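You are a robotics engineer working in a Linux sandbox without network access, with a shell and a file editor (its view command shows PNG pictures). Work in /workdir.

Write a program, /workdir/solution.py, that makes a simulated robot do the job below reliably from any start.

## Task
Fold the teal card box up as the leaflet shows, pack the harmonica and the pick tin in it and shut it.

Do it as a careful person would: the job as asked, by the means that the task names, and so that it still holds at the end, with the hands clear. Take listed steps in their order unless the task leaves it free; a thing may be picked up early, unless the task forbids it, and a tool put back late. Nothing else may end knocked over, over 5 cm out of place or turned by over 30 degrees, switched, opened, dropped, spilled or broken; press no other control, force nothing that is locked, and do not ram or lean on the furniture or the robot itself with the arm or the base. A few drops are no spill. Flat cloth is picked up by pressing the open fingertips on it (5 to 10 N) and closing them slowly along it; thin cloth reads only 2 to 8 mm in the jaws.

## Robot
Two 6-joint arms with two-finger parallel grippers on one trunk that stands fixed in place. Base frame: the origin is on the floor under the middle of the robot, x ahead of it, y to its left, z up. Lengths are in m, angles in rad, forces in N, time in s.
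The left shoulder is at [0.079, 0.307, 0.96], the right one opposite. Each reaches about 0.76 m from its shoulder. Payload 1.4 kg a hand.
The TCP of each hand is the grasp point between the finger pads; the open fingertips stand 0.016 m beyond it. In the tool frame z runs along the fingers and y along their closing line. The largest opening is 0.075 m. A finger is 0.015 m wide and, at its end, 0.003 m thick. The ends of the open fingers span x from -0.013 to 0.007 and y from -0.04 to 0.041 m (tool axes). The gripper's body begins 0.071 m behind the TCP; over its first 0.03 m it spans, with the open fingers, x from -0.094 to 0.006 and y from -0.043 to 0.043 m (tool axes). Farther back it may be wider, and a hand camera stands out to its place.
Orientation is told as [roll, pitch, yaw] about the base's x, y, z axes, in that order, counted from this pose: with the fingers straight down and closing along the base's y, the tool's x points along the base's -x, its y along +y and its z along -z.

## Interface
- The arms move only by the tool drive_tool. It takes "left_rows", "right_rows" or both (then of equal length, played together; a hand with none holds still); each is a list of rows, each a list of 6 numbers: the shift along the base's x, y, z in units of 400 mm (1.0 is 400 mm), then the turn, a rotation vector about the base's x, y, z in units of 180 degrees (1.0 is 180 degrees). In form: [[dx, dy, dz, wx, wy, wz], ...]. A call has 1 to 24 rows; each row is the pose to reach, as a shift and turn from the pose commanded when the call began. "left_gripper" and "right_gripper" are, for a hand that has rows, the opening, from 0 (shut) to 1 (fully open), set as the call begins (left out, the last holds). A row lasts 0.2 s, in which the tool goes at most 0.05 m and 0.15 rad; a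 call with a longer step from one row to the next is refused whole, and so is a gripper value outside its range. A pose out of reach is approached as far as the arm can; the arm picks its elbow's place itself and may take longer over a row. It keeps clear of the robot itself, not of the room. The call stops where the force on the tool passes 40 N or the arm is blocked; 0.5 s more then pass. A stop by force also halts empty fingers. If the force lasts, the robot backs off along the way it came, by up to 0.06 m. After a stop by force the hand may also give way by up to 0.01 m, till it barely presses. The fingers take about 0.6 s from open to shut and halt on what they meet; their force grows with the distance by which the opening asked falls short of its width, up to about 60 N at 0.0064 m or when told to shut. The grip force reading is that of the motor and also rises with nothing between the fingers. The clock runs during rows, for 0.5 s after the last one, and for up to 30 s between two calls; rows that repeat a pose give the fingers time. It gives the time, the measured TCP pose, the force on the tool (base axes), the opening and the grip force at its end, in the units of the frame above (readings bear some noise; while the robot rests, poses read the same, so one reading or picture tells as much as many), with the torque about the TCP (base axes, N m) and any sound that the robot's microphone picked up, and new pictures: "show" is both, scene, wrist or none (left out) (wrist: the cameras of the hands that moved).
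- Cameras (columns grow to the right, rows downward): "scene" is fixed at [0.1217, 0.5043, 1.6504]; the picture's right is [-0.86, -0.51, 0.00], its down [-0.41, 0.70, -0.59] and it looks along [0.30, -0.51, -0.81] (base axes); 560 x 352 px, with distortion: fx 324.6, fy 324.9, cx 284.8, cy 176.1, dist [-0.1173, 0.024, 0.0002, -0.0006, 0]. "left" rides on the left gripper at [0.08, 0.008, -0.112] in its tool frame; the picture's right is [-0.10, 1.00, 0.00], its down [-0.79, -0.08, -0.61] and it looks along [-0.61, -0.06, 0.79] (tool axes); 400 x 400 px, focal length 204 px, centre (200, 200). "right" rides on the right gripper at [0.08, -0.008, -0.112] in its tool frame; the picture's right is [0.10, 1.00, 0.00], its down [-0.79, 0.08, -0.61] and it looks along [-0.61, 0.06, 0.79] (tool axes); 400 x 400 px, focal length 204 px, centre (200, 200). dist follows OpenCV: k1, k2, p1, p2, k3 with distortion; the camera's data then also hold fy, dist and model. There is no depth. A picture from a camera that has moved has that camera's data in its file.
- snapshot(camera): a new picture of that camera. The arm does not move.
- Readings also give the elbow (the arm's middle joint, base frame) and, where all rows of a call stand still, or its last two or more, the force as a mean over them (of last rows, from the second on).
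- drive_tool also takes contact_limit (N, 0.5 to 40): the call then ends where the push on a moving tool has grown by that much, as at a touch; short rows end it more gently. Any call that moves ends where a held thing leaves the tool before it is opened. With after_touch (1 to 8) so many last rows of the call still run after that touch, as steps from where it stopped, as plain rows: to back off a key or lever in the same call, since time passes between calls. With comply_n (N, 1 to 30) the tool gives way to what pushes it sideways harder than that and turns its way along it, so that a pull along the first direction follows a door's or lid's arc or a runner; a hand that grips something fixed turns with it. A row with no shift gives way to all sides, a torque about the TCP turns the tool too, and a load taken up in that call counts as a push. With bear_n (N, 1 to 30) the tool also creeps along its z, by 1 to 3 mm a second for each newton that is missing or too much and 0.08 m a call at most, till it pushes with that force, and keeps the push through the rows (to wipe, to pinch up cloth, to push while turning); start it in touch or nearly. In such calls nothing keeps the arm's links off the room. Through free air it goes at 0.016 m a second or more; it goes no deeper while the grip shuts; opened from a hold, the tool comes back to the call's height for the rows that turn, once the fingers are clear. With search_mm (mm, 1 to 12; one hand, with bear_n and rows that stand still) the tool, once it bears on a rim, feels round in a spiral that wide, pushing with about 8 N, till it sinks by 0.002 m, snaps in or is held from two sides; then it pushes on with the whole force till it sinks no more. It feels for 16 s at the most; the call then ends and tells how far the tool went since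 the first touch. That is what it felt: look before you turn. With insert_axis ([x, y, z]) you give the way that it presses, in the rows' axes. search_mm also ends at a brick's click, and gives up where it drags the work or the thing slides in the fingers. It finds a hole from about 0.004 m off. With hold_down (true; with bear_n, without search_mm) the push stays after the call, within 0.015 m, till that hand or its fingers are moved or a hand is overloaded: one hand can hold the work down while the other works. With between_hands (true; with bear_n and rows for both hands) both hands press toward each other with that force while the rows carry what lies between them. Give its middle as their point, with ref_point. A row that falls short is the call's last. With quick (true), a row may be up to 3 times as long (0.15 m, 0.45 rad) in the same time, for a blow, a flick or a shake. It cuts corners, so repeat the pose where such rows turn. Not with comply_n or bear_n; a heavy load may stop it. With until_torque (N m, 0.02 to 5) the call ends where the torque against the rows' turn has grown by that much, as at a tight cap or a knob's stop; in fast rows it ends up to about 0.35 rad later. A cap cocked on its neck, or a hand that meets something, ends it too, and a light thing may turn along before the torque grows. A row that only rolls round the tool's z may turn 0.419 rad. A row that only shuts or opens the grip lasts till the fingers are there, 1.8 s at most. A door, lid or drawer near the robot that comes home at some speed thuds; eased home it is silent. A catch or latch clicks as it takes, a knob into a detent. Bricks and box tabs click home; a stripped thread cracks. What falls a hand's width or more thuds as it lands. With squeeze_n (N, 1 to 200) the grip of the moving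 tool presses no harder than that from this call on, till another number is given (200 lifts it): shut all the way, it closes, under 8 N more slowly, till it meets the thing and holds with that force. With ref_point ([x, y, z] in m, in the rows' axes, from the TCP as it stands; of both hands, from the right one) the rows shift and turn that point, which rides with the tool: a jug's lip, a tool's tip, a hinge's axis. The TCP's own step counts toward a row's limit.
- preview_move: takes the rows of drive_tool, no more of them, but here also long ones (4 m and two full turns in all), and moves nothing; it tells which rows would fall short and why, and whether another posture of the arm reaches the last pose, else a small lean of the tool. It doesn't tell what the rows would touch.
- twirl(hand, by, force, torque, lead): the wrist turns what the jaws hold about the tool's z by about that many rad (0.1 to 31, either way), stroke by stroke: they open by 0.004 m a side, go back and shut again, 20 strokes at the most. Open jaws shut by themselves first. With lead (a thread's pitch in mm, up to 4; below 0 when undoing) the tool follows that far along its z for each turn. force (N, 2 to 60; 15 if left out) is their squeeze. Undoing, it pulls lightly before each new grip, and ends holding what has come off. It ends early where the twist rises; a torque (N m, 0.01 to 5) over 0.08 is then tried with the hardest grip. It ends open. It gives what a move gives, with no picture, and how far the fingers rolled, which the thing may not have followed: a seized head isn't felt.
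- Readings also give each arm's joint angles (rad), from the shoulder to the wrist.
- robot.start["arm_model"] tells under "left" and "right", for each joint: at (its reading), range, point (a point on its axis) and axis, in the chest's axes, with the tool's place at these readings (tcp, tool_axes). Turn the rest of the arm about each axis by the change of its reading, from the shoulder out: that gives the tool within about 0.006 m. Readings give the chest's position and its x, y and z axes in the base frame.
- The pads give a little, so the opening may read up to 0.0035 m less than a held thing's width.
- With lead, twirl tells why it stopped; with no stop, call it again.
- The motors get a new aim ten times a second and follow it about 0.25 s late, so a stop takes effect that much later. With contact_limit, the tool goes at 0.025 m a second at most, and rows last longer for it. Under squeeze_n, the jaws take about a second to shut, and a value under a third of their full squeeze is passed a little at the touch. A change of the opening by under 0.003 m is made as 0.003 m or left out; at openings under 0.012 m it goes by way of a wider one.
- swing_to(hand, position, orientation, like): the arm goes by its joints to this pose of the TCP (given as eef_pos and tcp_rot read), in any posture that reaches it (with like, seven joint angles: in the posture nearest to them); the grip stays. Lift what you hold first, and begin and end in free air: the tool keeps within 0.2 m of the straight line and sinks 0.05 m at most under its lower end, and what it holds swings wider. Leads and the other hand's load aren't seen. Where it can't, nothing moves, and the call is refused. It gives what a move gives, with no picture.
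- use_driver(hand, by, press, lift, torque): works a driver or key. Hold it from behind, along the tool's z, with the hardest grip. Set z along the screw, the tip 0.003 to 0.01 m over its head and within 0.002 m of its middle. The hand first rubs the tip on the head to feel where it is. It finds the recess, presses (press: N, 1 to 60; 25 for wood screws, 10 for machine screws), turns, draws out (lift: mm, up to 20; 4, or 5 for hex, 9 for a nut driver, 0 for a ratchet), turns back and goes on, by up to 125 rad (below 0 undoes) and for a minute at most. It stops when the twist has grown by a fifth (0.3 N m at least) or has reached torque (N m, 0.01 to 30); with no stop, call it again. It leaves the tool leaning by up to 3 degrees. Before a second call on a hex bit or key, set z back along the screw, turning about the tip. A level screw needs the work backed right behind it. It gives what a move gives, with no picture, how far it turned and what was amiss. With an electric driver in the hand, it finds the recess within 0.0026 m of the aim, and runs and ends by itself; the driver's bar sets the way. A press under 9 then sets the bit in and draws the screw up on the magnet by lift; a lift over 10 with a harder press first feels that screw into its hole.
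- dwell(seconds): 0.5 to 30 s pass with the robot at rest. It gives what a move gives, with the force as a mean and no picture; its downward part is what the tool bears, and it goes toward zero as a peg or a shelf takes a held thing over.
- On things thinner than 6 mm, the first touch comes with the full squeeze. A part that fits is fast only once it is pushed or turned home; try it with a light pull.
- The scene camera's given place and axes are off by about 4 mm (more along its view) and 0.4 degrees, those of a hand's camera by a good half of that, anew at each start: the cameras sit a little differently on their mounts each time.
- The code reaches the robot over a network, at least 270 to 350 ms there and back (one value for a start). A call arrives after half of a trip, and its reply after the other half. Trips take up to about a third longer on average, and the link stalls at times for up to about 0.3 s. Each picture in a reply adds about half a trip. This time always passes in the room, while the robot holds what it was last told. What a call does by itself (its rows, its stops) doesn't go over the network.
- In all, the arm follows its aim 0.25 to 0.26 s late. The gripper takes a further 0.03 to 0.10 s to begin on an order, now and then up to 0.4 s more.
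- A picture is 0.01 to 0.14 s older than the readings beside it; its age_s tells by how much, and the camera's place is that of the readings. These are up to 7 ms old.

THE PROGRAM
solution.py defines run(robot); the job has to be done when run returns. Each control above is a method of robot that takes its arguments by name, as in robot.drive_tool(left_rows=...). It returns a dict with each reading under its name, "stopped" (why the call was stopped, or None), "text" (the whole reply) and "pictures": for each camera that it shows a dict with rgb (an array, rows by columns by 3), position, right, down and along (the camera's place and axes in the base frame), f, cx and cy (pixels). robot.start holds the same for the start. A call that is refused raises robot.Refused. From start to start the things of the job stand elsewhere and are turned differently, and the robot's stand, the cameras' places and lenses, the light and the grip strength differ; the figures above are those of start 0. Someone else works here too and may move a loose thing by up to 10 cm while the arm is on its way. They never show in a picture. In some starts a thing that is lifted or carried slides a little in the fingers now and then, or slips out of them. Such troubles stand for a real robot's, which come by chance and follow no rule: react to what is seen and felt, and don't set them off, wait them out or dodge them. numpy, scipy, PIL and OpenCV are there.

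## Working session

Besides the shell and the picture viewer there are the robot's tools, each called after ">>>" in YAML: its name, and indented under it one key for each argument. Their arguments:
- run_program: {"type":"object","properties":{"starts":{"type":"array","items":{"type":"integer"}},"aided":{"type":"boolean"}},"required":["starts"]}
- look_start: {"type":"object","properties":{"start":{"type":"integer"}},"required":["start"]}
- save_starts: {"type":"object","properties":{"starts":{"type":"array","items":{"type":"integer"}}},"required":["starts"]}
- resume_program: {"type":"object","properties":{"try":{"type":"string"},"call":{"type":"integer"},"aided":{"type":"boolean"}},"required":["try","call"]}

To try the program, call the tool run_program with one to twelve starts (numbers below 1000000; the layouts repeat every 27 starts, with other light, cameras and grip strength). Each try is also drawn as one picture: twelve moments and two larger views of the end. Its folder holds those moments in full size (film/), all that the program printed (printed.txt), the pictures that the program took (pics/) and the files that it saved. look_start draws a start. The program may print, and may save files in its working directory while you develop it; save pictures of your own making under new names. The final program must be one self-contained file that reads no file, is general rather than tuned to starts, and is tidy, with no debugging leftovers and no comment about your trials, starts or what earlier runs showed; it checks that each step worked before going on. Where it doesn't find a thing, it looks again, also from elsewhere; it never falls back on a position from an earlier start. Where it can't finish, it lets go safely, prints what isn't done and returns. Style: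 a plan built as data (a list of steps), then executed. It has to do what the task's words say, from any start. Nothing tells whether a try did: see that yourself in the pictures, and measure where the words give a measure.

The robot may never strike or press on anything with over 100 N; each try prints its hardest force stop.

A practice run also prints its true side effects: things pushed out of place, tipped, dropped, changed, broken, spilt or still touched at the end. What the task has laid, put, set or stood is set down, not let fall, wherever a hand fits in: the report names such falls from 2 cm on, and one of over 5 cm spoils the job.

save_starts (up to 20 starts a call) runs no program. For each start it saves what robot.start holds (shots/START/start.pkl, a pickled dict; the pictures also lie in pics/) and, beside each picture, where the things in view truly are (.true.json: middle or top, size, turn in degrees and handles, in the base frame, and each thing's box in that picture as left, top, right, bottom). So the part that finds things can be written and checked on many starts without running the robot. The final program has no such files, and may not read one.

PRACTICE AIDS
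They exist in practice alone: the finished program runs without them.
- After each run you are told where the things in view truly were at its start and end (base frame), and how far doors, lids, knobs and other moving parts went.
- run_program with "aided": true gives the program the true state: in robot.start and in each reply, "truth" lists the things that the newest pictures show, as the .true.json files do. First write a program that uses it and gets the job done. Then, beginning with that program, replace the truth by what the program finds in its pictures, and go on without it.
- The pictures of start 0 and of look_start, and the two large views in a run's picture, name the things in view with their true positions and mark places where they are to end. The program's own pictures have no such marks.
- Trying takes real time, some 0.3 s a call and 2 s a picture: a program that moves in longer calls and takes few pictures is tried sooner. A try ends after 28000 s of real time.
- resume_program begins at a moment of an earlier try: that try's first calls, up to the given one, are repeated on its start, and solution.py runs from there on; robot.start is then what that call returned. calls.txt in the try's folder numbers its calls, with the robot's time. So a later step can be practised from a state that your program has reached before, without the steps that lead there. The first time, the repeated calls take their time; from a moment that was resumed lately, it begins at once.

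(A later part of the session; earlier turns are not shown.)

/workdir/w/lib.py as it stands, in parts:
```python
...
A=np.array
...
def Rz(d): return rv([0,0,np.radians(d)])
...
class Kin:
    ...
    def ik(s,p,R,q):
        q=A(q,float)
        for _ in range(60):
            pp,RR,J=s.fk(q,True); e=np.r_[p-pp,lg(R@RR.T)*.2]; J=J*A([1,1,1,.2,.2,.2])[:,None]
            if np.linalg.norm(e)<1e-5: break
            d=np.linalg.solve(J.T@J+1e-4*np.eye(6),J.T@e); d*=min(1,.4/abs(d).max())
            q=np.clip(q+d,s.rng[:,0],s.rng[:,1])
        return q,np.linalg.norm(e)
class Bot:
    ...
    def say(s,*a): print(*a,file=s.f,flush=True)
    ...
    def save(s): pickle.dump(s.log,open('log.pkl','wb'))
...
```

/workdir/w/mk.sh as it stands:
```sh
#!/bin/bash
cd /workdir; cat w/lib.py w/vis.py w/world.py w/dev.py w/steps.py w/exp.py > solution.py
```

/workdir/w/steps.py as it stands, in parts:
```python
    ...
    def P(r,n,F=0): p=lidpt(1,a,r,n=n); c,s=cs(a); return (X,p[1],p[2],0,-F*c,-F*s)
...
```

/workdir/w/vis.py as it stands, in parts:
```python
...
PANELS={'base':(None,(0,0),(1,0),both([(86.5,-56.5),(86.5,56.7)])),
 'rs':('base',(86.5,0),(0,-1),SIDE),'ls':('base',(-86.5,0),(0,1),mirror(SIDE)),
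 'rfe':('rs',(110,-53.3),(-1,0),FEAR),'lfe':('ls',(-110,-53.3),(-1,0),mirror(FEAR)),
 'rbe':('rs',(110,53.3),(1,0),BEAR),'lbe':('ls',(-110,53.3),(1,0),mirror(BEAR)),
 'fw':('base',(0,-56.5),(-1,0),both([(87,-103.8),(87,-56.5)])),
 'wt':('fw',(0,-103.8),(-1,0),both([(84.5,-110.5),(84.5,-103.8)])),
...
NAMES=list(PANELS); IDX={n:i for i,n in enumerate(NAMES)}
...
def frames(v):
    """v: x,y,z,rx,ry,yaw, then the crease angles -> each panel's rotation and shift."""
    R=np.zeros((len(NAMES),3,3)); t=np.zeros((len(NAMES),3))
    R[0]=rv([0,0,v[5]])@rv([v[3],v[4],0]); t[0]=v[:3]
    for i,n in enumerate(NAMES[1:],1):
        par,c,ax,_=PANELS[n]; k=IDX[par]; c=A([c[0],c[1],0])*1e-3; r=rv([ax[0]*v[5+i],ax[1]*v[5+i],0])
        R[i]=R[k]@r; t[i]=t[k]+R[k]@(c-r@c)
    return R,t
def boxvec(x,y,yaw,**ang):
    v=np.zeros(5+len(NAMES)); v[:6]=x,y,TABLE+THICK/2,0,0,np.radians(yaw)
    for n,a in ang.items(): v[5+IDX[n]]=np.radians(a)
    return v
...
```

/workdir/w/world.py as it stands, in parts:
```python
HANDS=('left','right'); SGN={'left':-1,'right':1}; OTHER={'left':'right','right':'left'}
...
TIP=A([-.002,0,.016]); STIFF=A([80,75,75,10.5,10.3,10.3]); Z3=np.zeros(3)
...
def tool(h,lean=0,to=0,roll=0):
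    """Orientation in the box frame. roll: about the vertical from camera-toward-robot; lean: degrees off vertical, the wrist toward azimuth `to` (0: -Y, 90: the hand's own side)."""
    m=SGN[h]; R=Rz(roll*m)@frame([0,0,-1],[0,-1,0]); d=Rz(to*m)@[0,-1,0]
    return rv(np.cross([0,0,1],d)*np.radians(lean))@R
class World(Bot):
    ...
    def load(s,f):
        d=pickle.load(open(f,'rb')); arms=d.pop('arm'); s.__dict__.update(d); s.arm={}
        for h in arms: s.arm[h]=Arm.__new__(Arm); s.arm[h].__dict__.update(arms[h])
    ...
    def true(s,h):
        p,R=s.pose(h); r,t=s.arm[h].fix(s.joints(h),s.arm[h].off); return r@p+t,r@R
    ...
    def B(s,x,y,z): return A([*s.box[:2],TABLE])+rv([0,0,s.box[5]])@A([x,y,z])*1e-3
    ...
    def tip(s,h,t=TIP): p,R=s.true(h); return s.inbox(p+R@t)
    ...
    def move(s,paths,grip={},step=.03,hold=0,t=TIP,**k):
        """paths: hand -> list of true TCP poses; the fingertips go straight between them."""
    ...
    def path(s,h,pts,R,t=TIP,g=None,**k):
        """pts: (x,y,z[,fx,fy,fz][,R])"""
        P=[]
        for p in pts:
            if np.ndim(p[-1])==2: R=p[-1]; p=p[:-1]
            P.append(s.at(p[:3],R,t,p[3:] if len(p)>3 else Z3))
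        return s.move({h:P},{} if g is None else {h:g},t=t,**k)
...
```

View /workdir/start0/pics/000_scene.png

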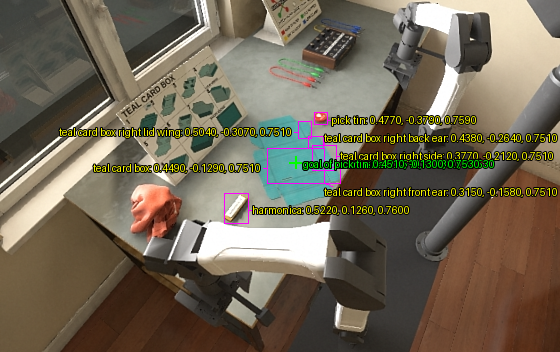

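```bash
cd /workdir; ls runs | head -80; for r in 012 013; do echo == $r; d=$(ls -d runs/$r*); ls $d; sed -n '/^def run/,$p' $d/solution.py; done; grep -n -A25 '^def drag' runs/013*/solution.py; cat runs/013*/log.txt | cut -c1-200; cat w/b.py; cat w/mont.py; cat w/ik.py
```

```text
003_start0
004_start17
005_start17
006_start17
007_start17
008_start17
009_start17
010_start17
011_start17
011_start3
012_start3
013_start3
014_start3
015_start3
016_start3
017_start3
018_start3
019_start3
020_start3
021_start3
022_start3
023_start3
024_start3
025_start3
026_start3
027_start3
028_start3
029_start3
030_start3
031_start3
032_start3
033_start3
034_start3
035_start3
036_start3
037_start3
038_start3
039_start3
040_start3
041_start3
042_start3
043_start3
044_start3
045_start3
046_start3
047_start3
048_start3
049_start3
050_start3
051_start3
052_start3
053_start3
054_start3
055_start3
056_start3
057_start3
058_start3
== 012
calls.txt
film
film.png
log.pkl
log.txt
pics
printed.txt
solution.py
state_31.pkl
state_38.pkl
state_62.pkl
def run(robot):
    w=World(robot); w.begin()
    b=[t for t in w.o['truth'] if t['name']=='teal card box'][0]; w.box=boxvec(*b['centre'][:2],b['yaw'])
    w.calibrate(); w.truth(['scene']); w.dump('cal')
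    Rs={h:tool(h,25,50,0) for h in HANDS}
    for h in HANDS: w.jump(h,w.at((SGN[h]*75,0,50),Rs[h]))
    w.move({h:[w.at((SGN[h]*75,0,-12),Rs[h])] for h in HANDS},step=.012)
    w.box[[0,1,5]]=.385,0,-np.pi/2
    w.move({h:[w.at((SGN[h]*75,0,-12),Rs[h])] for h in HANDS},step=.012)
    w.move({h:[w.at((SGN[h]*80,0,70),Rs[h])] for h in HANDS})
    w.truth(); w.dump('drag')
    lift_side(w,'left'); w.dump('left')
    w.save()
== 013
calls.txt
film
film.png
log.pkl
log.txt
pics
printed.txt
solution.py
state_43.pkl
state_62.pkl
state_81.pkl
def run(robot):
    w=World(robot); w.load('/workdir/runs/012_start3/state_31.pkl')
    Rs={h:tool(h,25,50,0) for h in HANDS}
    for h in HANDS: w.jump(h,w.at((SGN[h]*75,0,50),Rs[h]))
    drag(w,(.385,0,-np.pi/2)); w.dump('drag')
    for h in HANDS: lift_side(w,h); raise_side(w,h); w.path(h,[(SGN[h]*130,0,90)],tool(h,30,90,0)); w.path(OTHER[h],[(-SGN[h]*40,0,90)],tool(OTHER[h],25,80,0)); w.dump(h)
    w.save()
399:def drag(w,goal,z=-22):
400-    Rs={h:tool(h,25,50,0) for h in HANDS}
401-    w.move({h:[w.at((SGN[h]*75,0,30),Rs[h])] for h in HANDS})
402-    w.move({h:[w.at((SGN[h]*75,0,z),Rs[h])] for h in HANDS},step=.02)
403-    w.box[[0,1,5]]=goal
404-    w.move({h:[w.at((SGN[h]*75,0,z),Rs[h])] for h in HANDS},step=.02)
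405-    for _ in range(2):
406-        w.move({h:[(w.aim[h][0]+.8*(w.B(SGN[h]*75,0,0)-w.B(*w.tip(h)))*[1,1,0],w.aim[h][1])] for h in HANDS},step=.02)
407-    w.truth(use=False)
408-    w.move({h:[w.at((SGN[h]*75,0,z/2),Rs[h]),w.at((SGN[h]*80,0,70),Rs[h])] for h in HANDS})
409-    w.truth()
410-def hold(w,o,X,Y,z=-42,lean=25,to=80):
411-    Rh=tool(o,lean,to,0); w.path(o,[(X,Y,70)],Rh,g=0); w.path(o,[(X,Y,10),(X,Y,z)],Rh,step=.015)
412-def lift_side(w,h):
413-    m=SGN[h]; hold(w,OTHER[h],-m*10,0)
414-    R=tool(h,17,90,0); t=A([-.002,-m*.019,.016])
415-    w.path(h,[(m*148,0,50),(m*146,0,-10)],R,t,g=.5,step=.02)
416-    w.path(h,[(m*80,0,-7)],R,t,step=.01)
417-    w.path(h,[(m*x,0,z) for x,z in ((78,10),(77,20),(75,28),(72,36))],R,t)
418-    w.truth([h])
419-    w.path(h,[(m*105,0,55),(m*160,0,60)],R,t,g=.5)
420-    w.truth([h])
421-def raise_side(w,h):
422-    m=SGN[h]; R=tool(h,40,90,0)
423-    w.path(h,[(m*160,0,30),(m*150,0,-3),(m*125,0,-1),(m*100,0,14),(m*85,0,30)],R,g=0,step=.015); w.truth([h])
424-    for x in (88,82,78):
#32 l -70,-3,51 e 5,-3,1 F -3,-8,1 w0.0 
#33 r 74,-1,50 e -1,-1,-0 F 1,-3,1 w0.0 
#34 l -73,1,33 e 2,1,3 F -2,-4,1 w0.0 r 75,0,33 e -0,0,3 F -1,1,1 w0.0 
#35 l -72,3,1 e 3,3,23 F -2,-2,8 w0.0 r 73,2,1 e -1,2,23 F 2,-4,12 w0.0 
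#36 l -56,33,3 e 18,31,24 F 4,7,0 w0.0 r 70,42,3 e -5,40,24 F 2,4,4 w0.0 
#37 l -67,12,3 e 22,36,24 F 4,6,3 w0.0 r 65,12,4 e -13,43,24 F -1,5,3 w0.0 
#38 l -72,1,2 e 24,35,24 F 2,2,5 w0.0 r 67,-3,4 e -18,38,24 F -1,4,3 w0.0 
#39 snap left
#40 snap right
   T  ([0.415, -0.013, 0.751], -89.0, 0)
#41 l -77,-3,68 e 3,-3,-2 F 4,5,-2 w0.0 r 76,-2,70 e -4,-2,0 F 1,-1,-2 w0.0 
#42 snap left
#43 snap right
   T  ([0.415, -0.013, 0.751], -89.0, 0)
== drag done at call 43
#44 r 10,-0,74 e 0,-0,4 F 3,-6,-0 w0.0 
#45 r 5,4,-1 e -3,4,41 F 5,-2,17 w0.0 
#46 l -127,-0,2 e 1,-1,7 F -2,-5,4 w37.9 
#47 l -114,-0,-1 e -50,0,1 F -12,-2,7 w38.8 
#48 l -107,0,26 e -51,1,-15 F -8,3,-2 w38.7 
#49 snap left
   T ls=35 ([0.417, -0.009, 0.751], -89.0, 0)
#50 l -143,-1,64 e -1,-1,-2 F 2,5,-1 w38.0 
#51 snap left
   T ls=15 ([0.417, -0.009, 0.751], -89.0, 0)
#52 l -119,0,17 e -33,1,-12 F -10,0,1 w0.0 
#53 snap left
   T ls=39 ([0.417, -0.009, 0.751], -89.0, 0)
#54 l -80,-3,28 e -19,-2,-14 F -4,0,-1 w0.0 
#55 snap left
   T ls=112 ([0.417, -0.009, 0.751], -89.0, 0)
#56 snap left
   T ls=113 ([0.417, -0.009, 0.751], -89.0, 0)
#57 l -72,-1,36 e -12,-3,-10 F -4,-2,-2 w0.0 
#58 snap left
   T ls=114 ([0.417, -0.009, 0.751], -89.0, 0)
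#59 l -129,1,35 e 1,1,-5 F 1,-0,-0 w0.0 
#60 snap left
   T ls=62 ([0.417, -0.009, 0.751], -89.0, 0)
#61 l -129,0,87 e 1,0,-3 F -1,-7,-1 w0.0 
#62 r 35,-4,91 e -4,-4,1 F -0,-0,-2 w0.0 
== left done at call 62
#63 l -13,-2,71 e -3,-2,1 F 1,3,-1 w0.0 
#64 l -4,4,-2 e 5,4,40 F -6,-3,16 w0.0 
#65 r 128,0,3 e 1,0,8 F 1,-1,5 w37.9 
#66 r 114,0,-0 e 49,-0,1 F 13,-4,5 w38.9 
#67 r 106,1,28 e 49,1,-13 F 8,0,0 w38.8 
#68 snap right
   T rs=36 ls=62 ([0.419, -0.014, 0.751], -89.0, 0)
#69 r 142,1,63 e 0,1,-3 F -1,4,-1 w38.0 
#70 snap right
   T ls=62 rs=13 ([0.419, -0.014, 0.751], -89.0, 0)
#71 r 119,1,18 e 33,0,-11 F 10,-1,2 w0.0 
#72 snap right
   T rs=38 ls=62 ([0.419, -0.014, 0.751], -89.0, 0)
#73 r 80,0,28 e 19,0,-13 F 4,-0,-1 w0.0 
#74 snap right
   T rs=106 ls=62 ([0.419, -0.014, 0.751], -89.0, 0)
#75 snap right
   T rs=107 ls=62 ([0.419, -0.014, 0.751], -89.0, 0)
#76 r 71,-2,36 e 12,-1,-8 F 2,2,-1 w0.0 
#77 snap right
   T rs=114 ls=62 ([0.419, -0.014, 0.751], -89.0, 0)
#78 r 129,-1,40 e -1,-1,-0 F -1,0,-0 w0.0 
#79 snap right
   T rs=60 ls=62 ([0.42, -0.014, 0.751], -89.0, 0)
#80 r 129,-1,88 e -0,-1,-2 F 0,2,-2 w0.0 
#81 l -38,-4,87 e 2,-4,-3 F 2,6,-1 w0.0 
== right done at call 81
exec(open('/workdir/w/ik.py').read())
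class R_: pass
def world(run,state):
    w=World.__new__(World); w.load(f'/workdir/runs/{run}/state_{state}.pkl'); w.log=pickle.load(open(f'/workdir/runs/{run}/log.pkl','rb')); return w
if __name__=='__main__':
  for run,state in (('048_start3',360),('046_start3',345)):
    w=world(run,state)
    for what,o,cmd in w.log:
        if 'alltruth' not in o: continue
        w.o=o; T=o['alltruth']
        d={''.join(x[0] for x in n.split()[3:]):t['now'] for n,t in T.items() if 'now' in t and 'teal' in n}
        if d.get('l',0)<10: continue
        b=T['teal card box']; v=w.box.copy(); v[:2]=b['centre'][:2]; v[5]=np.radians(b['yaw'])
        for k,a in d.items(): v[5+IDX[k]]=np.radians(a)
        Rf,t=frames(v); E=np.einsum('nij,nj->ni',Rf[OWN],EDGE)+t[OWN]
        pose=w.true('right'); k=np.isin(OWN,[IDX[n] for n in ('lf',)]); dd,L,j=hull_dist(E[k],pose,o['right_width'])
        print(run,d['l'],d.get('lf'),round(dd*1e3),np.round(L*1e3),np.round(np.degrees(np.arccos(-pose[1][2,2]))))
        Lall=(E[k]-pose[0])@pose[1]*1e3
    print(np.round(Lall[::3]))
import cv2,glob,sys,numpy as np,os
# mont.py run cols scale pattern...
run=glob.glob(f'/workdir/runs/{int(sys.argv[1]):03d}_*')[0]; cols=int(sys.argv[2]); sc=float(sys.argv[3])
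fs=[f for p in sys.argv[4:] for f in sorted(glob.glob(f'{run}/pics/{p}.png'))]
ims=[]
for f in fs:
    im=cv2.imread(f)
    if 'scene' not in f: im=im[::-1,::-1]
    im=cv2.resize(im,None,fx=sc,fy=sc,interpolation=cv2.INTER_CUBIC if sc>1 else cv2.INTER_AREA)
    cv2.putText(im,os.path.basename(f)[:-4],(3,14),0,.5,(0,255,255),1); ims.append(im)
H=max(i.shape[0] for i in ims); W=max(i.shape[1] for i in ims)
ims=[cv2.copyMakeBorder(i,0,H-i.shape[0],0,W-i.shape[1],0) for i in ims]
while len(ims)%cols: ims.append(ims[0]*0)
cv2.imwrite('/workdir/w/m.png',np.vstack([np.hstack(ims[i:i+cols]) for i in range(0,len(ims),cols)]))
import sys; sys.path.insert(0,'/workdir'); 
exec(''.join(open(f'/workdir/w/{n}.py').read() for n in ('lib','vis','world','dev','steps')))
st=pickle.load(open('/workdir/shots/3/start.pkl','rb'))
ARM={h:Arm(st['arm_model'][h],A(st['chest position'])) for h in HANDS}
def chk(h,P,R,bx=.39,t=TIP,yaw=-90):
    Rb=Rz(yaw); R=Rb@R; p=A([bx,0,TABLE])+Rb@A(P)*1e-3-R@t; q,e=ARM[h].solve(p,R); r=ARM[h].rng
    return f"e={e*1e3:.1f} q={np.round(q,2)} margin={np.minimum(q-r[:,0],r[:,1]-q).min():.2f} cam={np.round(p+R@[.08,0,-.112],2)} wrist={np.round(p+R@[-.044,0,-.24],2)}"
```

```bash
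cd /workdir; for r in 021 033 034 037 038 040 041 053 054 056; do echo == $r; d=$(ls -d runs/$r*); sed -n '/^def run/,$p' $d/solution.py; done; cat shots/3/pics/*scene.true.json | head -c 3000
```

```text
== 021
def run(robot):
    w=World(robot); w.load('/workdir/runs/013_start3/state_43.pkl')
    for h in HANDS: lift_side(w,h); w.dump(h)
    if min(w.box[5+IDX['rs']],w.box[5+IDX['ls']])>1:
      for h in HANDS[::-1]:
        if h=='left': hold(w,OTHER[h],-SGN[h]*25,0)
        for e in (-1,1): ear(w,h,e)
        w.dump(h)
    w.save()
== 033
def run(robot):
    w=World(robot); w.load('/workdir/runs/030_start3/state_90.pkl')
    for h in HANDS[::-1]:
        if h=='left': overfold(w,h); w.dump('over '+h)
        hold(w,OTHER[h],-SGN[h]*55,0,14,18,90)
        for e in (-1,1): ear(w,h,e)
        w.dump('ears '+h)
    w.save()
== 034
def run(robot):
    w=World(robot); w.load('/workdir/runs/033_start3/state_152.pkl')
    pitch_front(w); w.dump('pitch')
    roll_front(w); w.dump('roll')
    w.save()
== 037
def run(robot):
    w=World(robot); w.load('/workdir/runs/036_start3/state_189.pkl')
    h='right'; m=1; g=.72; T=lambda g:A([-.002,-m*g*.0375,.016]); t=T(g)
    def show(t): w.truth([h,'left']); w.say('     tip',np.round(w.tip(h,t)))
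    show(t)
    R=tool(h,0,0,90)
    w.path(h,[(6,-24,50)],R,t,hold=3); show(t)
    w.dump('vert')
    for g,Y,z in ((.68,-22,42),(.62,-22,34),(.55,-25,26),(.45,-30,20),(.33,-37,15),(.2,-44,13),(0,-52,13)):
        t=T(g); w.path(h,[(6,Y,z)],R,t,g=g,hold=3); show(t)
    w.dump('pinch')
    w.grip(h,.4); show(T(.4))
    w.save()
== 038
def run(robot):
    w=World(robot); w.load('/workdir/runs/037_start3/state_194.pkl')
    h='right'; m=1; g=.72; T=lambda g:A([-.002,-m*g*.0375,.016]); t=T(g)
    def show(t): w.truth([h]); w.say('     tip',np.round(w.tip(h,T(w.o[h+'_width']/.075))))
    R=tool(h,0,0,90)
    for g,Y,z,F in ((.66,-16,45,7),(.6,-18,30,8),(.5,-22,22,8),(.42,-27,17,7),(.28,-37,12,5),(.14,-46,10,3),(0,-52,10,2)):
        t=T(g); w.path(h,[(4,Y,z,0,0,-F)],R,t,g=g,hold=3); show(t)
    w.dump('pinch')
    w.grip(h,.4); show(T(.4))
    w.path(h,[(4,-38,80)],R,T(.4)); w.truth()
    w.dump('front')
    w.save()
== 040
def run(robot):
    w=World(robot); w.load('/workdir/runs/037_start3/state_194.pkl')
    h='right'; o='left'; m=1; g=.72; T=lambda g:A([-.002,-m*g*.0375,.016]); t=T(g)
    def show(t): w.truth([h]); w.say('     tip',np.round(w.tip(h,T(w.o[h+'_width']/.075))))
    R=tool(h,22,90,90); X=12
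    Ro=tool(o,35,90,0); w.path(o,[(-130,-30,110)],Ro)
    for g,Y,z,F in ((.66,-16,45,7),(.6,-18,30,8),(.5,-22,22,8),(.42,-27,17,7),(.28,-37,12,5),(.18,-43,12,3)):
        t=T(g); w.path(h,[(X,Y,z,0,0,-F)],R,t,g=g,hold=3); show(t)
    w.dump('pinch')
    w.path(o,[(-75,-53,70),(-62,-53,50)],Ro,g=0); show(t)
    for F in (10,20):
        w.path(o,[(-62,-53,48,0,0,-F)],Ro,hold=2); show(t)
    for g in (.13,0):
        t=T(g); w.path(h,[(X,-53+g*37.5,12)],R,t,g=g,hold=4); show(t)
    w.dump('pinch')
    w.path(o,[(-62,-53,48,0,0,-28)],Ro,hold=2); show(t)
    w.grip(h,.3); show(T(.3))
    w.grip(h,.8);up(w,h,90); show(T(.3)); up(w,o); w.truth()
    w.dump('front')
    w.save()
== 041
def run(robot):
    w=World(robot); w.load('/workdir/runs/040_start3/state_227.pkl')
    w.path('right',[(130,-20,110)],tool('right',20,60,0),g=.4); w.path('left',[(-130,-20,110)],tool('left',20,60,0),g=.4)
    pitch_back(w)
    w.dump('back')
    w.save()
== 053
def run(robot):
    w=World(robot); w.load('/workdir/runs/041_start3/state_241.pkl')
    w.path('right',[(130,0,120)],tool('right',35,80,45)); w.path('left',[(-90,-30,110)],tool('left',30,80,45))
    anchor(w,'left',F=0); carry(w,'left',.36,0,-90); unanchor(w,'left'); w.path('left',[(-90,30,130)],tool('left',30,80,20)); w.truth(); w.dump('placed')
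    wing_press(w,'right'); w.dump('wing')
    wing_press(w,'left'); w.dump('wing2')
    w.save()
== 054
def run(robot):
    w=World(robot); w.load('/workdir/runs/053_start3/state_253.pkl')
    wing_press(w,'right'); w.dump('wing')
    wing_press(w,'left'); w.dump('wing2')
    w.path('left',[(-150,60,130)],tool('left',35,85,45))
    anchor(w,'right',X=50,F=3); w.truth(); w.dump('anchored'); flap(w,'left'); w.dump('flap')
    w.save()
== 056
def run(robot):
    w=World(robot); w.load('/workdir/runs/054_start3/state_301.pkl')
    unanchor(w,'right'); w.path('right',[(250,0,140)],tool('right',30,90,45)); w.path('left',[(-60,-30,170)],tool('left',25,90,90))
    turn(w); w.truth(); w.dump('turned')
    lower_lid(w); w.dump('low')
    w.save()
{"time_s": 0.0, "things": [{"name": "teal card box", "centre": [0.485, -0.059, 0.751], "size": [0.173, 0.113, 0.003], "yaw": -90.0, "tilt": 0, "foot_top_z": [0.75, 0.753], "box": [285, 192, 330, 245]}, {"name": "harmonica", "centre": [0.492, 0.273, 0.76], "size": [0.1, 0.027, 0.02], "yaw": 141.0, "tilt": 0, "foot_top_z": [0.75, 0.77], "box": [259, 138, 285, 150]}, {"name": "teal card box inside", "top": [0.487, -0.059, 0.753], "size": [0.146, 0.076], "yaw": -90.0}, {"name": "pick tin", "centre": [0.522, -0.254, 0.759], "size": [0.05, 0.05, 0.019], "yaw": -83.0, "tilt": 0, "foot_top_z": [0.75, 0.769], "box": [333, 253, 346, 266]}, {"name": "teal card box right front ear", "centre": [0.402, -0.168, 0.751], "handles": [[0.379, -0.164, 0.751]], "moves": "turns", "axis": [0.01, 1.0, 0.0], "pivot": [0.431, -0.169, 0.751], "now": -0.0, "shut_open": [90.0, 0.0], "box": [291, 246, 310, 259]}, {"name": "red plug", "centre": [0.612, -0.483, 0.757], "size": [0.014, 0.014, 0.073], "yaw": 90.0, "tilt": 90, "foot_top_z": [0.75, 0.764], "box": [379, 298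, 396, 308]}, {"name": "red plug", "centre": [0.612, -0.441, 0.757], "size": [0.014, 0.014, 0.073], "yaw": 90.0, "tilt": 90, "foot_top_z": [0.75, 0.764], "box": [373, 287, 390, 298]}, {"name": "green plug", "centre": [0.612, -0.524, 0.757], "size": [0.014, 0.014, 0.073], "yaw": 90.0, "tilt": 90, "foot_top_z": [0.75, 0.764], "box": [384, 307, 401, 318]}, {"name": "green plug", "centre": [0.612, -0.566, 0.757], "size": [0.014, 0.014, 0.073], "yaw": 90.0, "tilt": 90, "foot_top_z": [0.75, 0.764], "box": [389, 317, 406, 328]}]}
```

```bash
cd /workdir; cat > w/lay.py <<'E'
exec(open('/workdir/w/ik.py').read())
import glob
def truth(s):
    T={}
    for f in glob.glob(f'/workdir/shots/{s}/pics/*.true.json'):
        for t in json.load(open(f))['things']: T[t['name']]=t
    return T
if __name__=='__main__':
  im=np.full((5*330,6*330,3),255,'u1')
  for s in range(27):
    T=truth(s); b=T.get('teal card box'); h=T.get('harmonica'); p=T.get('pick tin')
    print(s,b and (b['centre'][:2],b['yaw']),h and (h['centre'][:2],h['yaw']),p and p['centre'][:2],[ (n,t['centre'][:2]) for n,t in T.items() if 'centre' in t and 'teal' not in n and n not in('harmonica','pick tin') and 'plug' not in n])
    o=A([s%6*330,s//6*330]); px=lambda P:(o+A([165-P[1]*300,320-P[0]*340*300/340])).astype(np.int32)
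    cv2.putText(im,str(s),tuple(int(a) for a in o+[5,20]),0,.6,(0,0,0),1)
    cv2.rectangle(im,tuple(int(a) for a in o),tuple(int(a) for a in o+330),(200,200,200))
    for y in (.3,-.3): cv2.circle(im,tuple(int(a) for a in px([.06,y])),int(.54*300),(220,220,220))
    if b:
        R,t=frames(boxvec(*b['centre'][:2],b['yaw']))
        for i,n in enumerate(NAMES): cv2.polylines(im,[A([px(R[i]@[x*1e-3,y*1e-3,0]+t[i]) for x,y in PANELS[n][3]])],True,(140,140,0))
    if h: cv2.fillPoly(im,[A([px(A(h['centre'])+Rz(h['yaw'])@[x,y,0]) for x,y in ((.05,.0135),(-.05,.0135),(-.05,-.0135),(.05,-.0135))])],(100,100,100))
    if p: cv2.circle(im,tuple(int(a) for a in px(p['centre'])),7,(0,0,255),-1)
    for n,t in T.items():
        if 'centre' in t and 'teal' not in n and n not in('harmonica','pick tin'): cv2.circle(im,tuple(int(a) for a in px(t['centre'])),3,(0,160,255),-1)
  cv2.imwrite('w/m.png',im)
E
python3 w/lay.py
```

```text
0 ([0.449, -0.129], -131.0) ([0.522, 0.126], -89.0) [0.477, -0.379] []
1 ([0.473, 0.001], -74.0) None [0.535, -0.256] []
2 ([0.443, -0.044], -142.0) ([0.459, 0.218], 85.0) [0.456, -0.331] []
3 ([0.485, -0.059], -90.0) ([0.492, 0.273], 141.0) [0.522, -0.254] []
4 ([0.408, -0.1], -115.0) ([0.434, 0.149], -122.0) [0.441, -0.326] []
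5 ([0.468, 0.054], -102.0) ([0.468, 0.341], 11.0) [0.517, -0.163] []
6 ([0.507, -0.113], -114.0) ([0.522, 0.142], -154.0) [0.544, -0.314] []
7 ([0.435, -0.025], -65.0) ([0.367, 0.22], 78.0) [0.408, -0.298] []
8 ([0.469, 0.039], -118.0) ([0.46, 0.296], 103.0) [0.468, -0.205] []
9 ([0.485, -0.03], -108.0) ([0.451, 0.216], -29.0) [0.405, -0.237] []
10 ([0.359, 0.052], -68.0) ([0.432, 0.291], -129.0) [0.408, -0.26] []
11 ([0.505, 0.017], -152.0) ([0.491, 0.293], -26.0) [0.475, -0.259] []
12 ([0.479, 0.043], -84.0) ([0.532, 0.288], 143.0) [0.534, -0.269] []
13 ([0.462, 0.068], 92.0) ([0.412, 0.285], -137.0) [0.436, -0.198] []
14 ([0.443, -0.025], -62.0) ([0.379, 0.299], 38.0) [0.388, -0.229] []
15 ([0.483, -0.065], -66.0) ([0.505, 0.283], 7.0) [0.502, -0.263] []
16 ([0.442, -0.026], -10.0) ([0.465, 0.302], 9.0) [0.485, -0.234] []
17 ([0.425, 0.057], -95.0) ([0.44, 0.288], 178.0) [0.453, -0.138] []
18 ([0.478, -0.102], -17.0) ([0.423, 0.246], 31.0) [0.425, -0.299] []
19 ([0.467, -0.079], -60.0) ([0.425, 0.218], 114.0) [0.457, -0.28] []
20 ([0.441, 0.037], 76.0) ([0.457, 0.349], -30.0) [0.433, -0.193] []
21 ([0.447, 0.012], 129.0) ([0.423, 0.273], 93.0) [0.436, -0.249] []
22 ([0.404, -0.121], -29.0) ([0.455, 0.21], 77.0) [0.474, -0.316] []
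23 ([0.456, -0.101], -128.0) ([0.431, 0.197], 81.0) [0.431, -0.306] []
24 ([0.477, -0.08], -2.0) ([0.427, 0.28], -36.0) [0.435, -0.279] []
25 ([0.503, 0.124], -54.0) ([0.54, 0.378], -34.0) [0.543, -0.181] []
26 ([0.406, -0.078], -110.0) ([0.462, 0.17], 80.0) [0.482, -0.313] []
```

View /workdir/w/m.png

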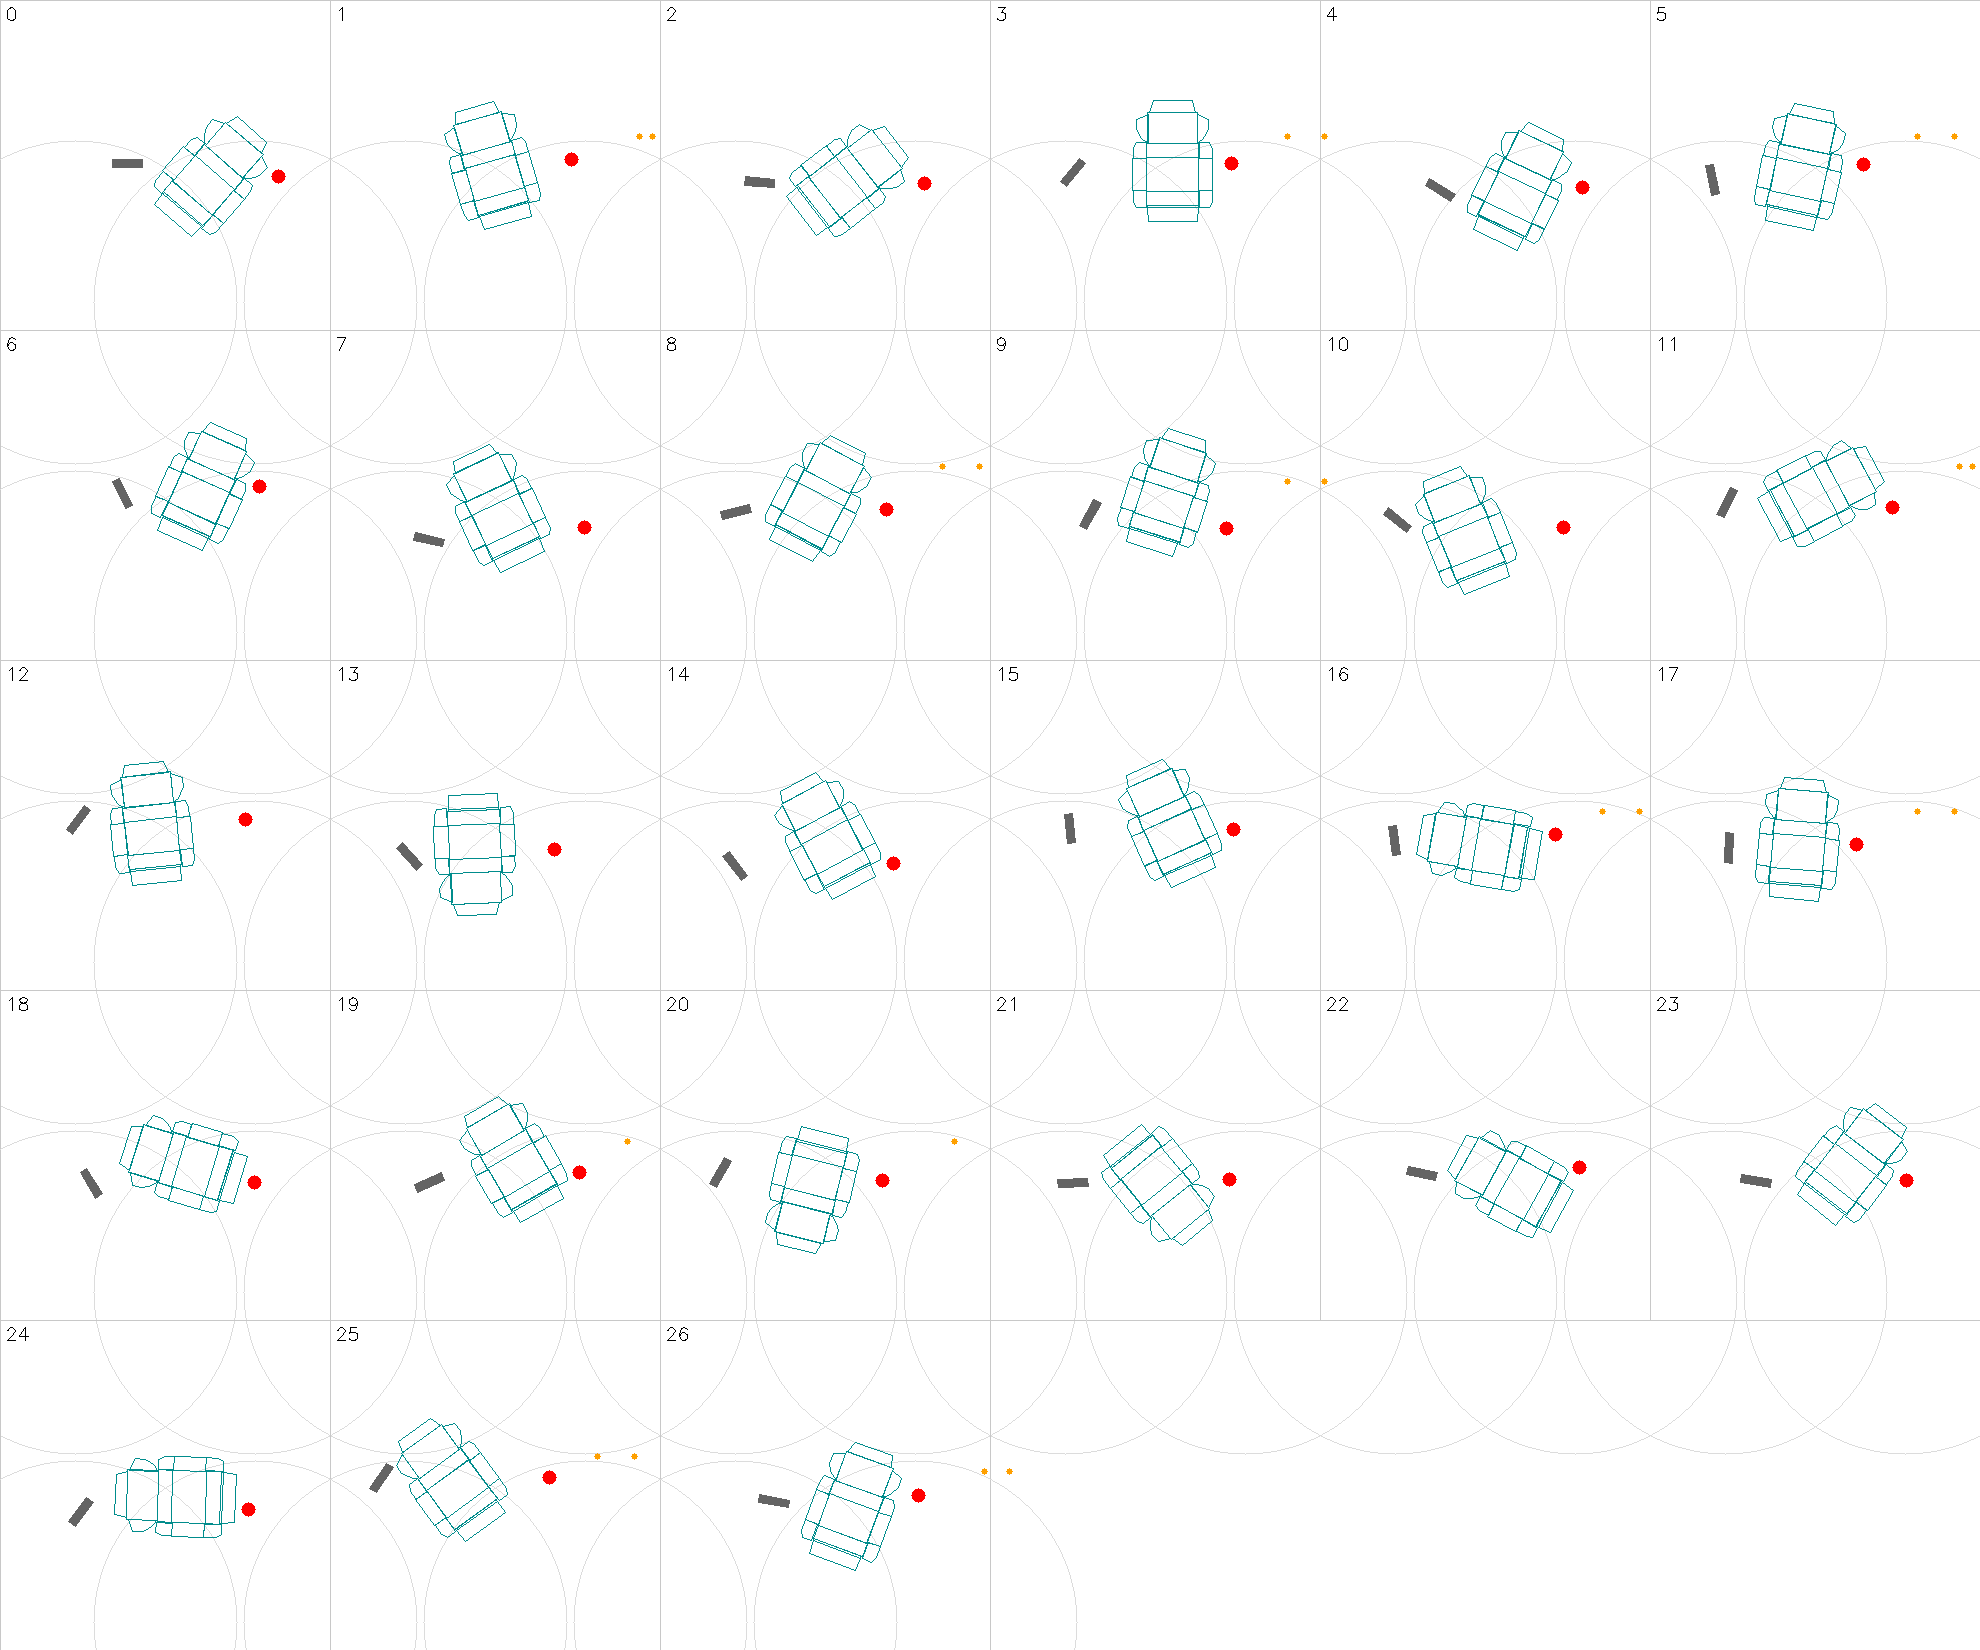

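```bash
cd /workdir; cat > w/exp.py <<'E'
def run(robot):
    w=World(robot); w.load('/workdir/runs/013_start3/state_43.pkl')
    h='right'; w.path('left',[(-250,0,140)],tool('left',25,80,0))
    d=1
    for name,R,g,F in (('vert',tool(h,0,0,0),0,6),('in25',tool(h,25,60,60),0,6),('in40',tool(h,40,60,60),0,6),('side25',tool(h,25,90,0),0,6),('open',tool(h,0,0,0),.5,6),('openin25',tool(h,25,60,60),.5,6),('back25',tool(h,20,90,-90),0,6)):
        w.path(h,[(0,0,40),(0,0,0),(0,0,0,0,0,-F)],R,g=g); a=w.B(*w.tip(h)); b=w.box[:2].copy()
        w.path(h,[(60*d,0,0,0,0,-F)],R,step=.015); a=w.B(*w.tip(h))-a
        p=w.tip(h); w.path(h,[(p[0],p[1],0),(p[0],p[1],60)],R); w.truth([h]); w.say('=====',name,np.round(a*1e3),np.round((w.box[:2]-b)*1e3)); d=-d
    w.save()
E
w/mk.sh
```

```text
(no output)
```

>>> resume_program:
  try: "013_start3"
  call: 43
  aided: true

```text
start 3: the program ran to its end; ended at 104 s after 29 calls; force stops 1, the hardest at 40 N; side effects: none; picture: runs/059_start3/film.png
truly, at the start (base frame, m): teal card box middle [0.485, -0.059, 0.751], turned -90.0 degrees; harmonica middle [0.492, 0.273, 0.76], turned 141.0 degrees; teal card box inside top [0.487, -0.059, 0.753], turned -90.0 degrees; pick tin middle [0.522, -0.254, 0.759], turned -83.0 degrees; teal card box right front ear middle [0.402, -0.168, 0.751], turned to -0.0 degrees (shut 90.0, open 0.0); red plug middle [0.612, -0.483, 0.757], turned 90.0 degrees; red plug middle [0.612, -0.441, 0.757], turned 90.0 degrees; green plug middle [0.612, -0.524, 0.757], turned 90.0 degrees; green plug middle [0.612, -0.566, 0.757], turned 90.0 degrees
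truly, at the end (base frame, m): teal card box middle [0.418, -0.055, 0.751], turned -86.0 degrees; harmonica middle [0.492, 0.273, 0.76], turned 141.0 degrees; teal card box inside top [0.419, -0.055, 0.753], turned -86.0 degrees; pick tin middle [0.522, -0.254, 0.759], turned -83.0 degrees; teal card box front wall middle [0.338, -0.06, 0.752], turned to 0.1 degrees (shut 90.0, open 0.0); teal card box back wall middle [0.498, -0.05, 0.752], turned to 0.0 degrees (shut 90.0, open 0.0); teal card box right side middle [0.425, -0.165, 0.752], turned to 0.3 degrees (shut 90.0, open 0.0); teal card box wall top middle [0.311, -0.062, 0.752], turned to 0.0 degrees (shut 90.0, open 0.0); teal card box right front ear middle [0.343, -0.17, 0.752], turned to 0.1 degrees (shut 90.0, open 0.0); teal card box right back ear middle [0.504, -0.159, 0.752], turned to 0.3 degrees (shut 90.0, open 0.0); teal card box left side middle [0.41, 0.055, 0.752], turned to 0.4 degrees (shut 90.0, open 0.0); teal card box inner wall middle [0.284, -0.064, 0.752], turned to 0.0 degrees (shut 90.0, open 0.0); teal card box left front ear middle [0.328, 0.049, 0.752], turned to 0.2 degrees (shut 90.0, open 0.0); teal card box left back ear middle [0.49, 0.06, 0.752], turned to 0.3 degrees (shut 90.0, open 0.0); teal card box lid middle [0.573, -0.045, 0.752], turned to -0.0 degrees (shut 90.0, open 0.0); teal card box right lid wing middle [0.582, -0.143, 0.752], turned to 0.2 degrees (shut 90.0, open 0.0)
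truly, parts that move: teal card box right front ear turns from 90 (shut) to 0 (open) degrees: -0 at the start, -0 to 0.1 on the way, 0.1 at the end; teal card box right side turns from 90 (shut) to 0 (open) degrees: -0 at the start, -0 to 0.3 on the way, 0.3 at the end; teal card box inner wall turns from 90 (shut) to 0 (open) degrees: -0 at the start, -0 to -0 on the way, 0 at the end; teal card box wall top turns from 90 (shut) to 0 (open) degrees: -0 at the start, -0 to -0 on the way, 0 at the end; teal card box front wall turns from 90 (shut) to 0 (open) degrees: -0 at the start, -0 to 0.2 on the way, 0.1 at the end; teal card box right back ear turns from 90 (shut) to 0 (open) degrees: 0 at the start, 0 to 0.4 on the way, 0.3 at the end; teal card box right lid wing turns from 90 (shut) to 0 (open) degrees: 0 at the start, 0 to 0.2 on the way, 0.2 at the end; teal card box back wall turns from 90 (shut) to 0 (open) degrees: -0 at the start, -0 to 0.1 on the way, 0 at the end
```

```bash
cd /workdir; w/L
```

```text
/workdir/runs/059_start3
#44 l -251,-2,141 e -1,-2,1 F 2,-8,-1 w0.0 
#45 r 1,1,2 e -5,6,21 F -1,2,-0 w0.0  stopped in row 7 (right hand): the force on the tool passed its limit at 40 N (the readings are from after the stop); the commanded pose is now the measured one
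#46 r 43,4,0 e -21,8,17 F -5,4,5 w0.0 
#47 r 42,4,54 e -0,0,-5 F 3,-3,-1 w0.0 
   T  ([0.416, -0.038, 0.751], -88.0, 0)
===== vert [  4. -42.  -1.] [  1. -25.]
#49 r 2,3,3 e -12,22,23 F -1,3,8 w0.0 
#50 r -21,2,2 e 20,20,26 F 8,-6,13 w0.0 
#51 r -18,1,56 e 3,-1,-4 F 0,-1,-2 w0.0 
   T  ([0.417, -0.023, 0.751], -89.0, 0)
===== in25 [-2. 24. -1.] [ 1. 15.]
#53 r 3,0,4 e -16,25,30 F 1,-2,12 w0.0 
#54 r 45,2,5 e -29,27,27 F -3,1,4 w0.0 
#55 r 46,2,56 e 1,0,-4 F 0,2,-2 w0.0 
   T  ([0.418, -0.049, 0.752], -87.0, 0)
===== in40 [  3. -42.   1.] [  1. -26.]
#57 r 4,-0,0 e -8,9,21 F -0,-3,8 w0.0 
#58 r -39,-0,1 e 6,10,24 F 6,-4,9 w0.0 
#59 r -40,-1,55 e -1,-1,-5 F -2,4,-1 w0.0 
   T  ([0.417, -0.015, 0.751], -89.0, 0)
===== side25 [-2. 43.  0.] [-1. 34.]
#61 r 2,-0,0 e -4,4,20 F 2,-2,7 w36.9 
#62 r 42,4,1 e -22,8,18 F -5,4,6 w36.7 
#63 r 44,4,55 e 2,-0,-5 F 1,-4,-2 w37.0 
   T  ([0.418, -0.043, 0.751], -87.0, 0)
===== open [  5. -40.   1.] [  1. -28.]
#65 r 1,1,3 e -12,21,23 F -0,1,10 w37.0 
#66 r -28,-1,3 e 15,18,27 F 7,-2,11 w36.7 
#67 r -25,-2,54 e 3,-1,-6 F -1,-0,-2 w37.0 
   T  ([0.418, -0.022, 0.751], -88.0, 0)
===== openin25 [-4. 29.  0.] [ 0. 21.]
#69 r 4,-0,1 e -12,15,25 F -1,2,6 w0.0 
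#70 r 50,-1,1 e -21,13,22 F -3,1,4 w0.0 
#71 r 49,-3,57 e -1,-2,-3 F 1,-1,-2 w0.0 
   T  ([0.418, -0.055, 0.751], -86.0, 0)
===== back25 [  1. -47.  -0.] [  0. -33.]
```

```bash
cd /workdir; cat > w/exp.py <<'E'
def run(robot):
    w=World(robot); w.load('/workdir/runs/013_start3/state_43.pkl')
    d=1
    for name,P,F in (('sides',{'left':(-120,0),'right':(120,0)},5),('sides',{'left':(-120,0),'right':(120,0)},9),('ears',{'left':(-115,85),'right':(115,85)},5),('earsdiag',{'left':(-115,85),'right':(115,-85)},5),('wings',{'left':(-105,165),'right':(105,165)},5)):
        R={h:Rz(-90)@tool(h,25,50,0) for h in HANDS}
        def pose(h,z,F=0): return w.B(*P[h],z)-R[h]@TIP,R[h],A([0,0,-F])
        w.move({h:[pose(h,50),pose(h,8)] for h in HANDS},{h:0 for h in HANDS}); w.move({h:[pose(h,0),pose(h,0,F)] for h in HANDS},step=.012)
        a={h:w.B(*w.tip(h)) for h in HANDS}; b=w.box.copy(); L={h:[] for h in HANDS}
        for i in range(4):
            w.box[5]+=np.radians(8*d)
            for h in HANDS: L[h].append(pose(h,0,F))
        w.move(L,step=.015); c={h:w.B(*w.tip(h)) for h in HANDS}
        f=lambda a:np.degrees(np.arctan2(*(a['left']-a['right'])[1::-1]))
        w.move({h:[(c[h]-R[h]@TIP,R[h]),(c[h]-R[h]@TIP+[0,0,.07],R[h])] for h in HANDS}); w.truth(); w.say('=====',name,F,f(c)-f(a),np.degrees(w.box[5]-b[5]),np.round((w.box[:2]-b[:2])*1e3)); d=-d
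    w.save()
E
w/mk.sh
```

```text
(no output)
```

>>> resume_program:
  try: "013_start3"
  call: 43
  aided: true

```text
start 3: the program crashed; ended at 95 s after 27 calls; force stops 0; side effects: gift box right dust is still touched; gift box left dust is still touched; picture: runs/060_start3/film.png
truly, at the start (base frame, m): teal card box middle [0.485, -0.059, 0.751], turned -90.0 degrees; harmonica middle [0.492, 0.273, 0.76], turned 141.0 degrees; teal card box inside top [0.487, -0.059, 0.753], turned -90.0 degrees; pick tin middle [0.522, -0.254, 0.759], turned -83.0 degrees; teal card box right front ear middle [0.402, -0.168, 0.751], turned to -0.0 degrees (shut 90.0, open 0.0); red plug middle [0.612, -0.483, 0.757], turned 90.0 degrees; red plug middle [0.612, -0.441, 0.757], turned 90.0 degrees; green plug middle [0.612, -0.524, 0.757], turned 90.0 degrees; green plug middle [0.612, -0.566, 0.757], turned 90.0 degrees
truly, at the end (base frame, m): teal card box middle [0.415, -0.008, 0.752], turned -77.0 degrees; harmonica middle [0.492, 0.273, 0.76], turned 141.0 degrees; teal card box inside top [0.416, -0.008, 0.753], turned -77.0 degrees; pick tin middle [0.522, -0.254, 0.759], turned -83.0 degrees; teal card box right lid wing middle [0.591, -0.07, 0.751], turned to -0.0 degrees (shut 90.0, open 0.0); teal card box left lid wing middle [0.547, 0.123, 0.751], turned to -0.0 degrees (shut 90.0, open 0.0); teal card box left back ear middle [0.468, 0.116, 0.752], turned to 0.0 degrees (shut 90.0, open 0.0); teal card box right back ear middle [0.517, -0.098, 0.752], turned to 0.2 degrees (shut 90.0, open 0.0); teal card box lid middle [0.566, 0.026, 0.751], turned to 0.0 degrees (shut 90.0, open 0.0); teal card box lid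 flap middle [0.635, 0.041, 0.752], turned to 0.1 degrees (shut 90.0, open 0.0); teal card box back wall middle [0.493, 0.009, 0.752], turned to -0.0 degrees (shut 90.0, open 0.0); teal card box left side middle [0.391, 0.099, 0.752], turned to 0.0 degrees (shut 90.0, open 0.0); teal card box right side middle [0.439, -0.116, 0.752], turned to 0.0 degrees (shut 90.0, open 0.0); teal card box left front ear middle [0.31, 0.081, 0.752], turned to 0.2 degrees (shut 90.0, open 0.0); teal card box right front ear middle [0.359, -0.134, 0.752], turned to 0.1 degrees (shut 90.0, open 0.0); teal card box front wall middle [0.336, -0.026, 0.752], turned to 0.1 degrees (shut 90.0, open 0.0)
truly, parts that move: teal card box right front ear turns from 90 (shut) to 0 (open) degrees: -0 at the start, -0.1 to 0.3 on the way, 0.1 at the end; teal card box left side turns from 90 (shut) to 0 (open) degrees: 0.2 at the start, -0.1 to 0.2 on the way, 0 at the end; teal card box left front ear turns from 90 (shut) to 0 (open) degrees: 0.1 at the start, 0.1 to 0.2 on the way, 0.2 at the end; teal card box right side turns from 90 (shut) to 0 (open) degrees: 0.3 at the start, -0.1 to 0.3 on the way, 0 at the end; teal card box front wall turns from 90 (shut) to 0 (open) degrees: 0 at the start, 0 to 0.2 on the way, 0.1 at the end; teal card box wall top turns from 90 (shut) to 0 (open) degrees: 0 at the start, 0 to 0 on the way, 0 at the end; teal card box inner wall turns from 90 (shut) to 0 (open) degrees: 0 at the start, 0 to 0 on the way, 0 at the end; teal card box left back ear turns from 90 (shut) to 0 (open) degrees: 0.4 at the start, 0 to 0.4 on the way, 0 at the end
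Traceback (most recent call last):
  File "solution.py", line 693, in run
    w.move(L,step=.015); c={h:w.B(*w.tip(h)) for h in HANDS}
    ~~~~~~^^^^^^^^^^^^^
  File "solution.py", line 448, in move
    return _move(s,paths,grip,**k)
  File "solution.py", line 353, in move
    return s.rows({h:s.toread(h,v+[v[-1]]*hold) for h,v in out.items()},grip,**k)
           ~~~~~~^^^^^^^^^^^^^^^^^^^^^^^^^^^^^^^^^^^^^^^^^^^^^^^^^^^^^^^^^^^^^^^^
  File "solution.py", line 82, in rows
    if 'out of reach' in o['text']: s.save(); raise RuntimeError('stopped')
                                              ^^^^^^^^^^^^^^^^^^^^^^^^^^^^^
RuntimeError: stopped
```

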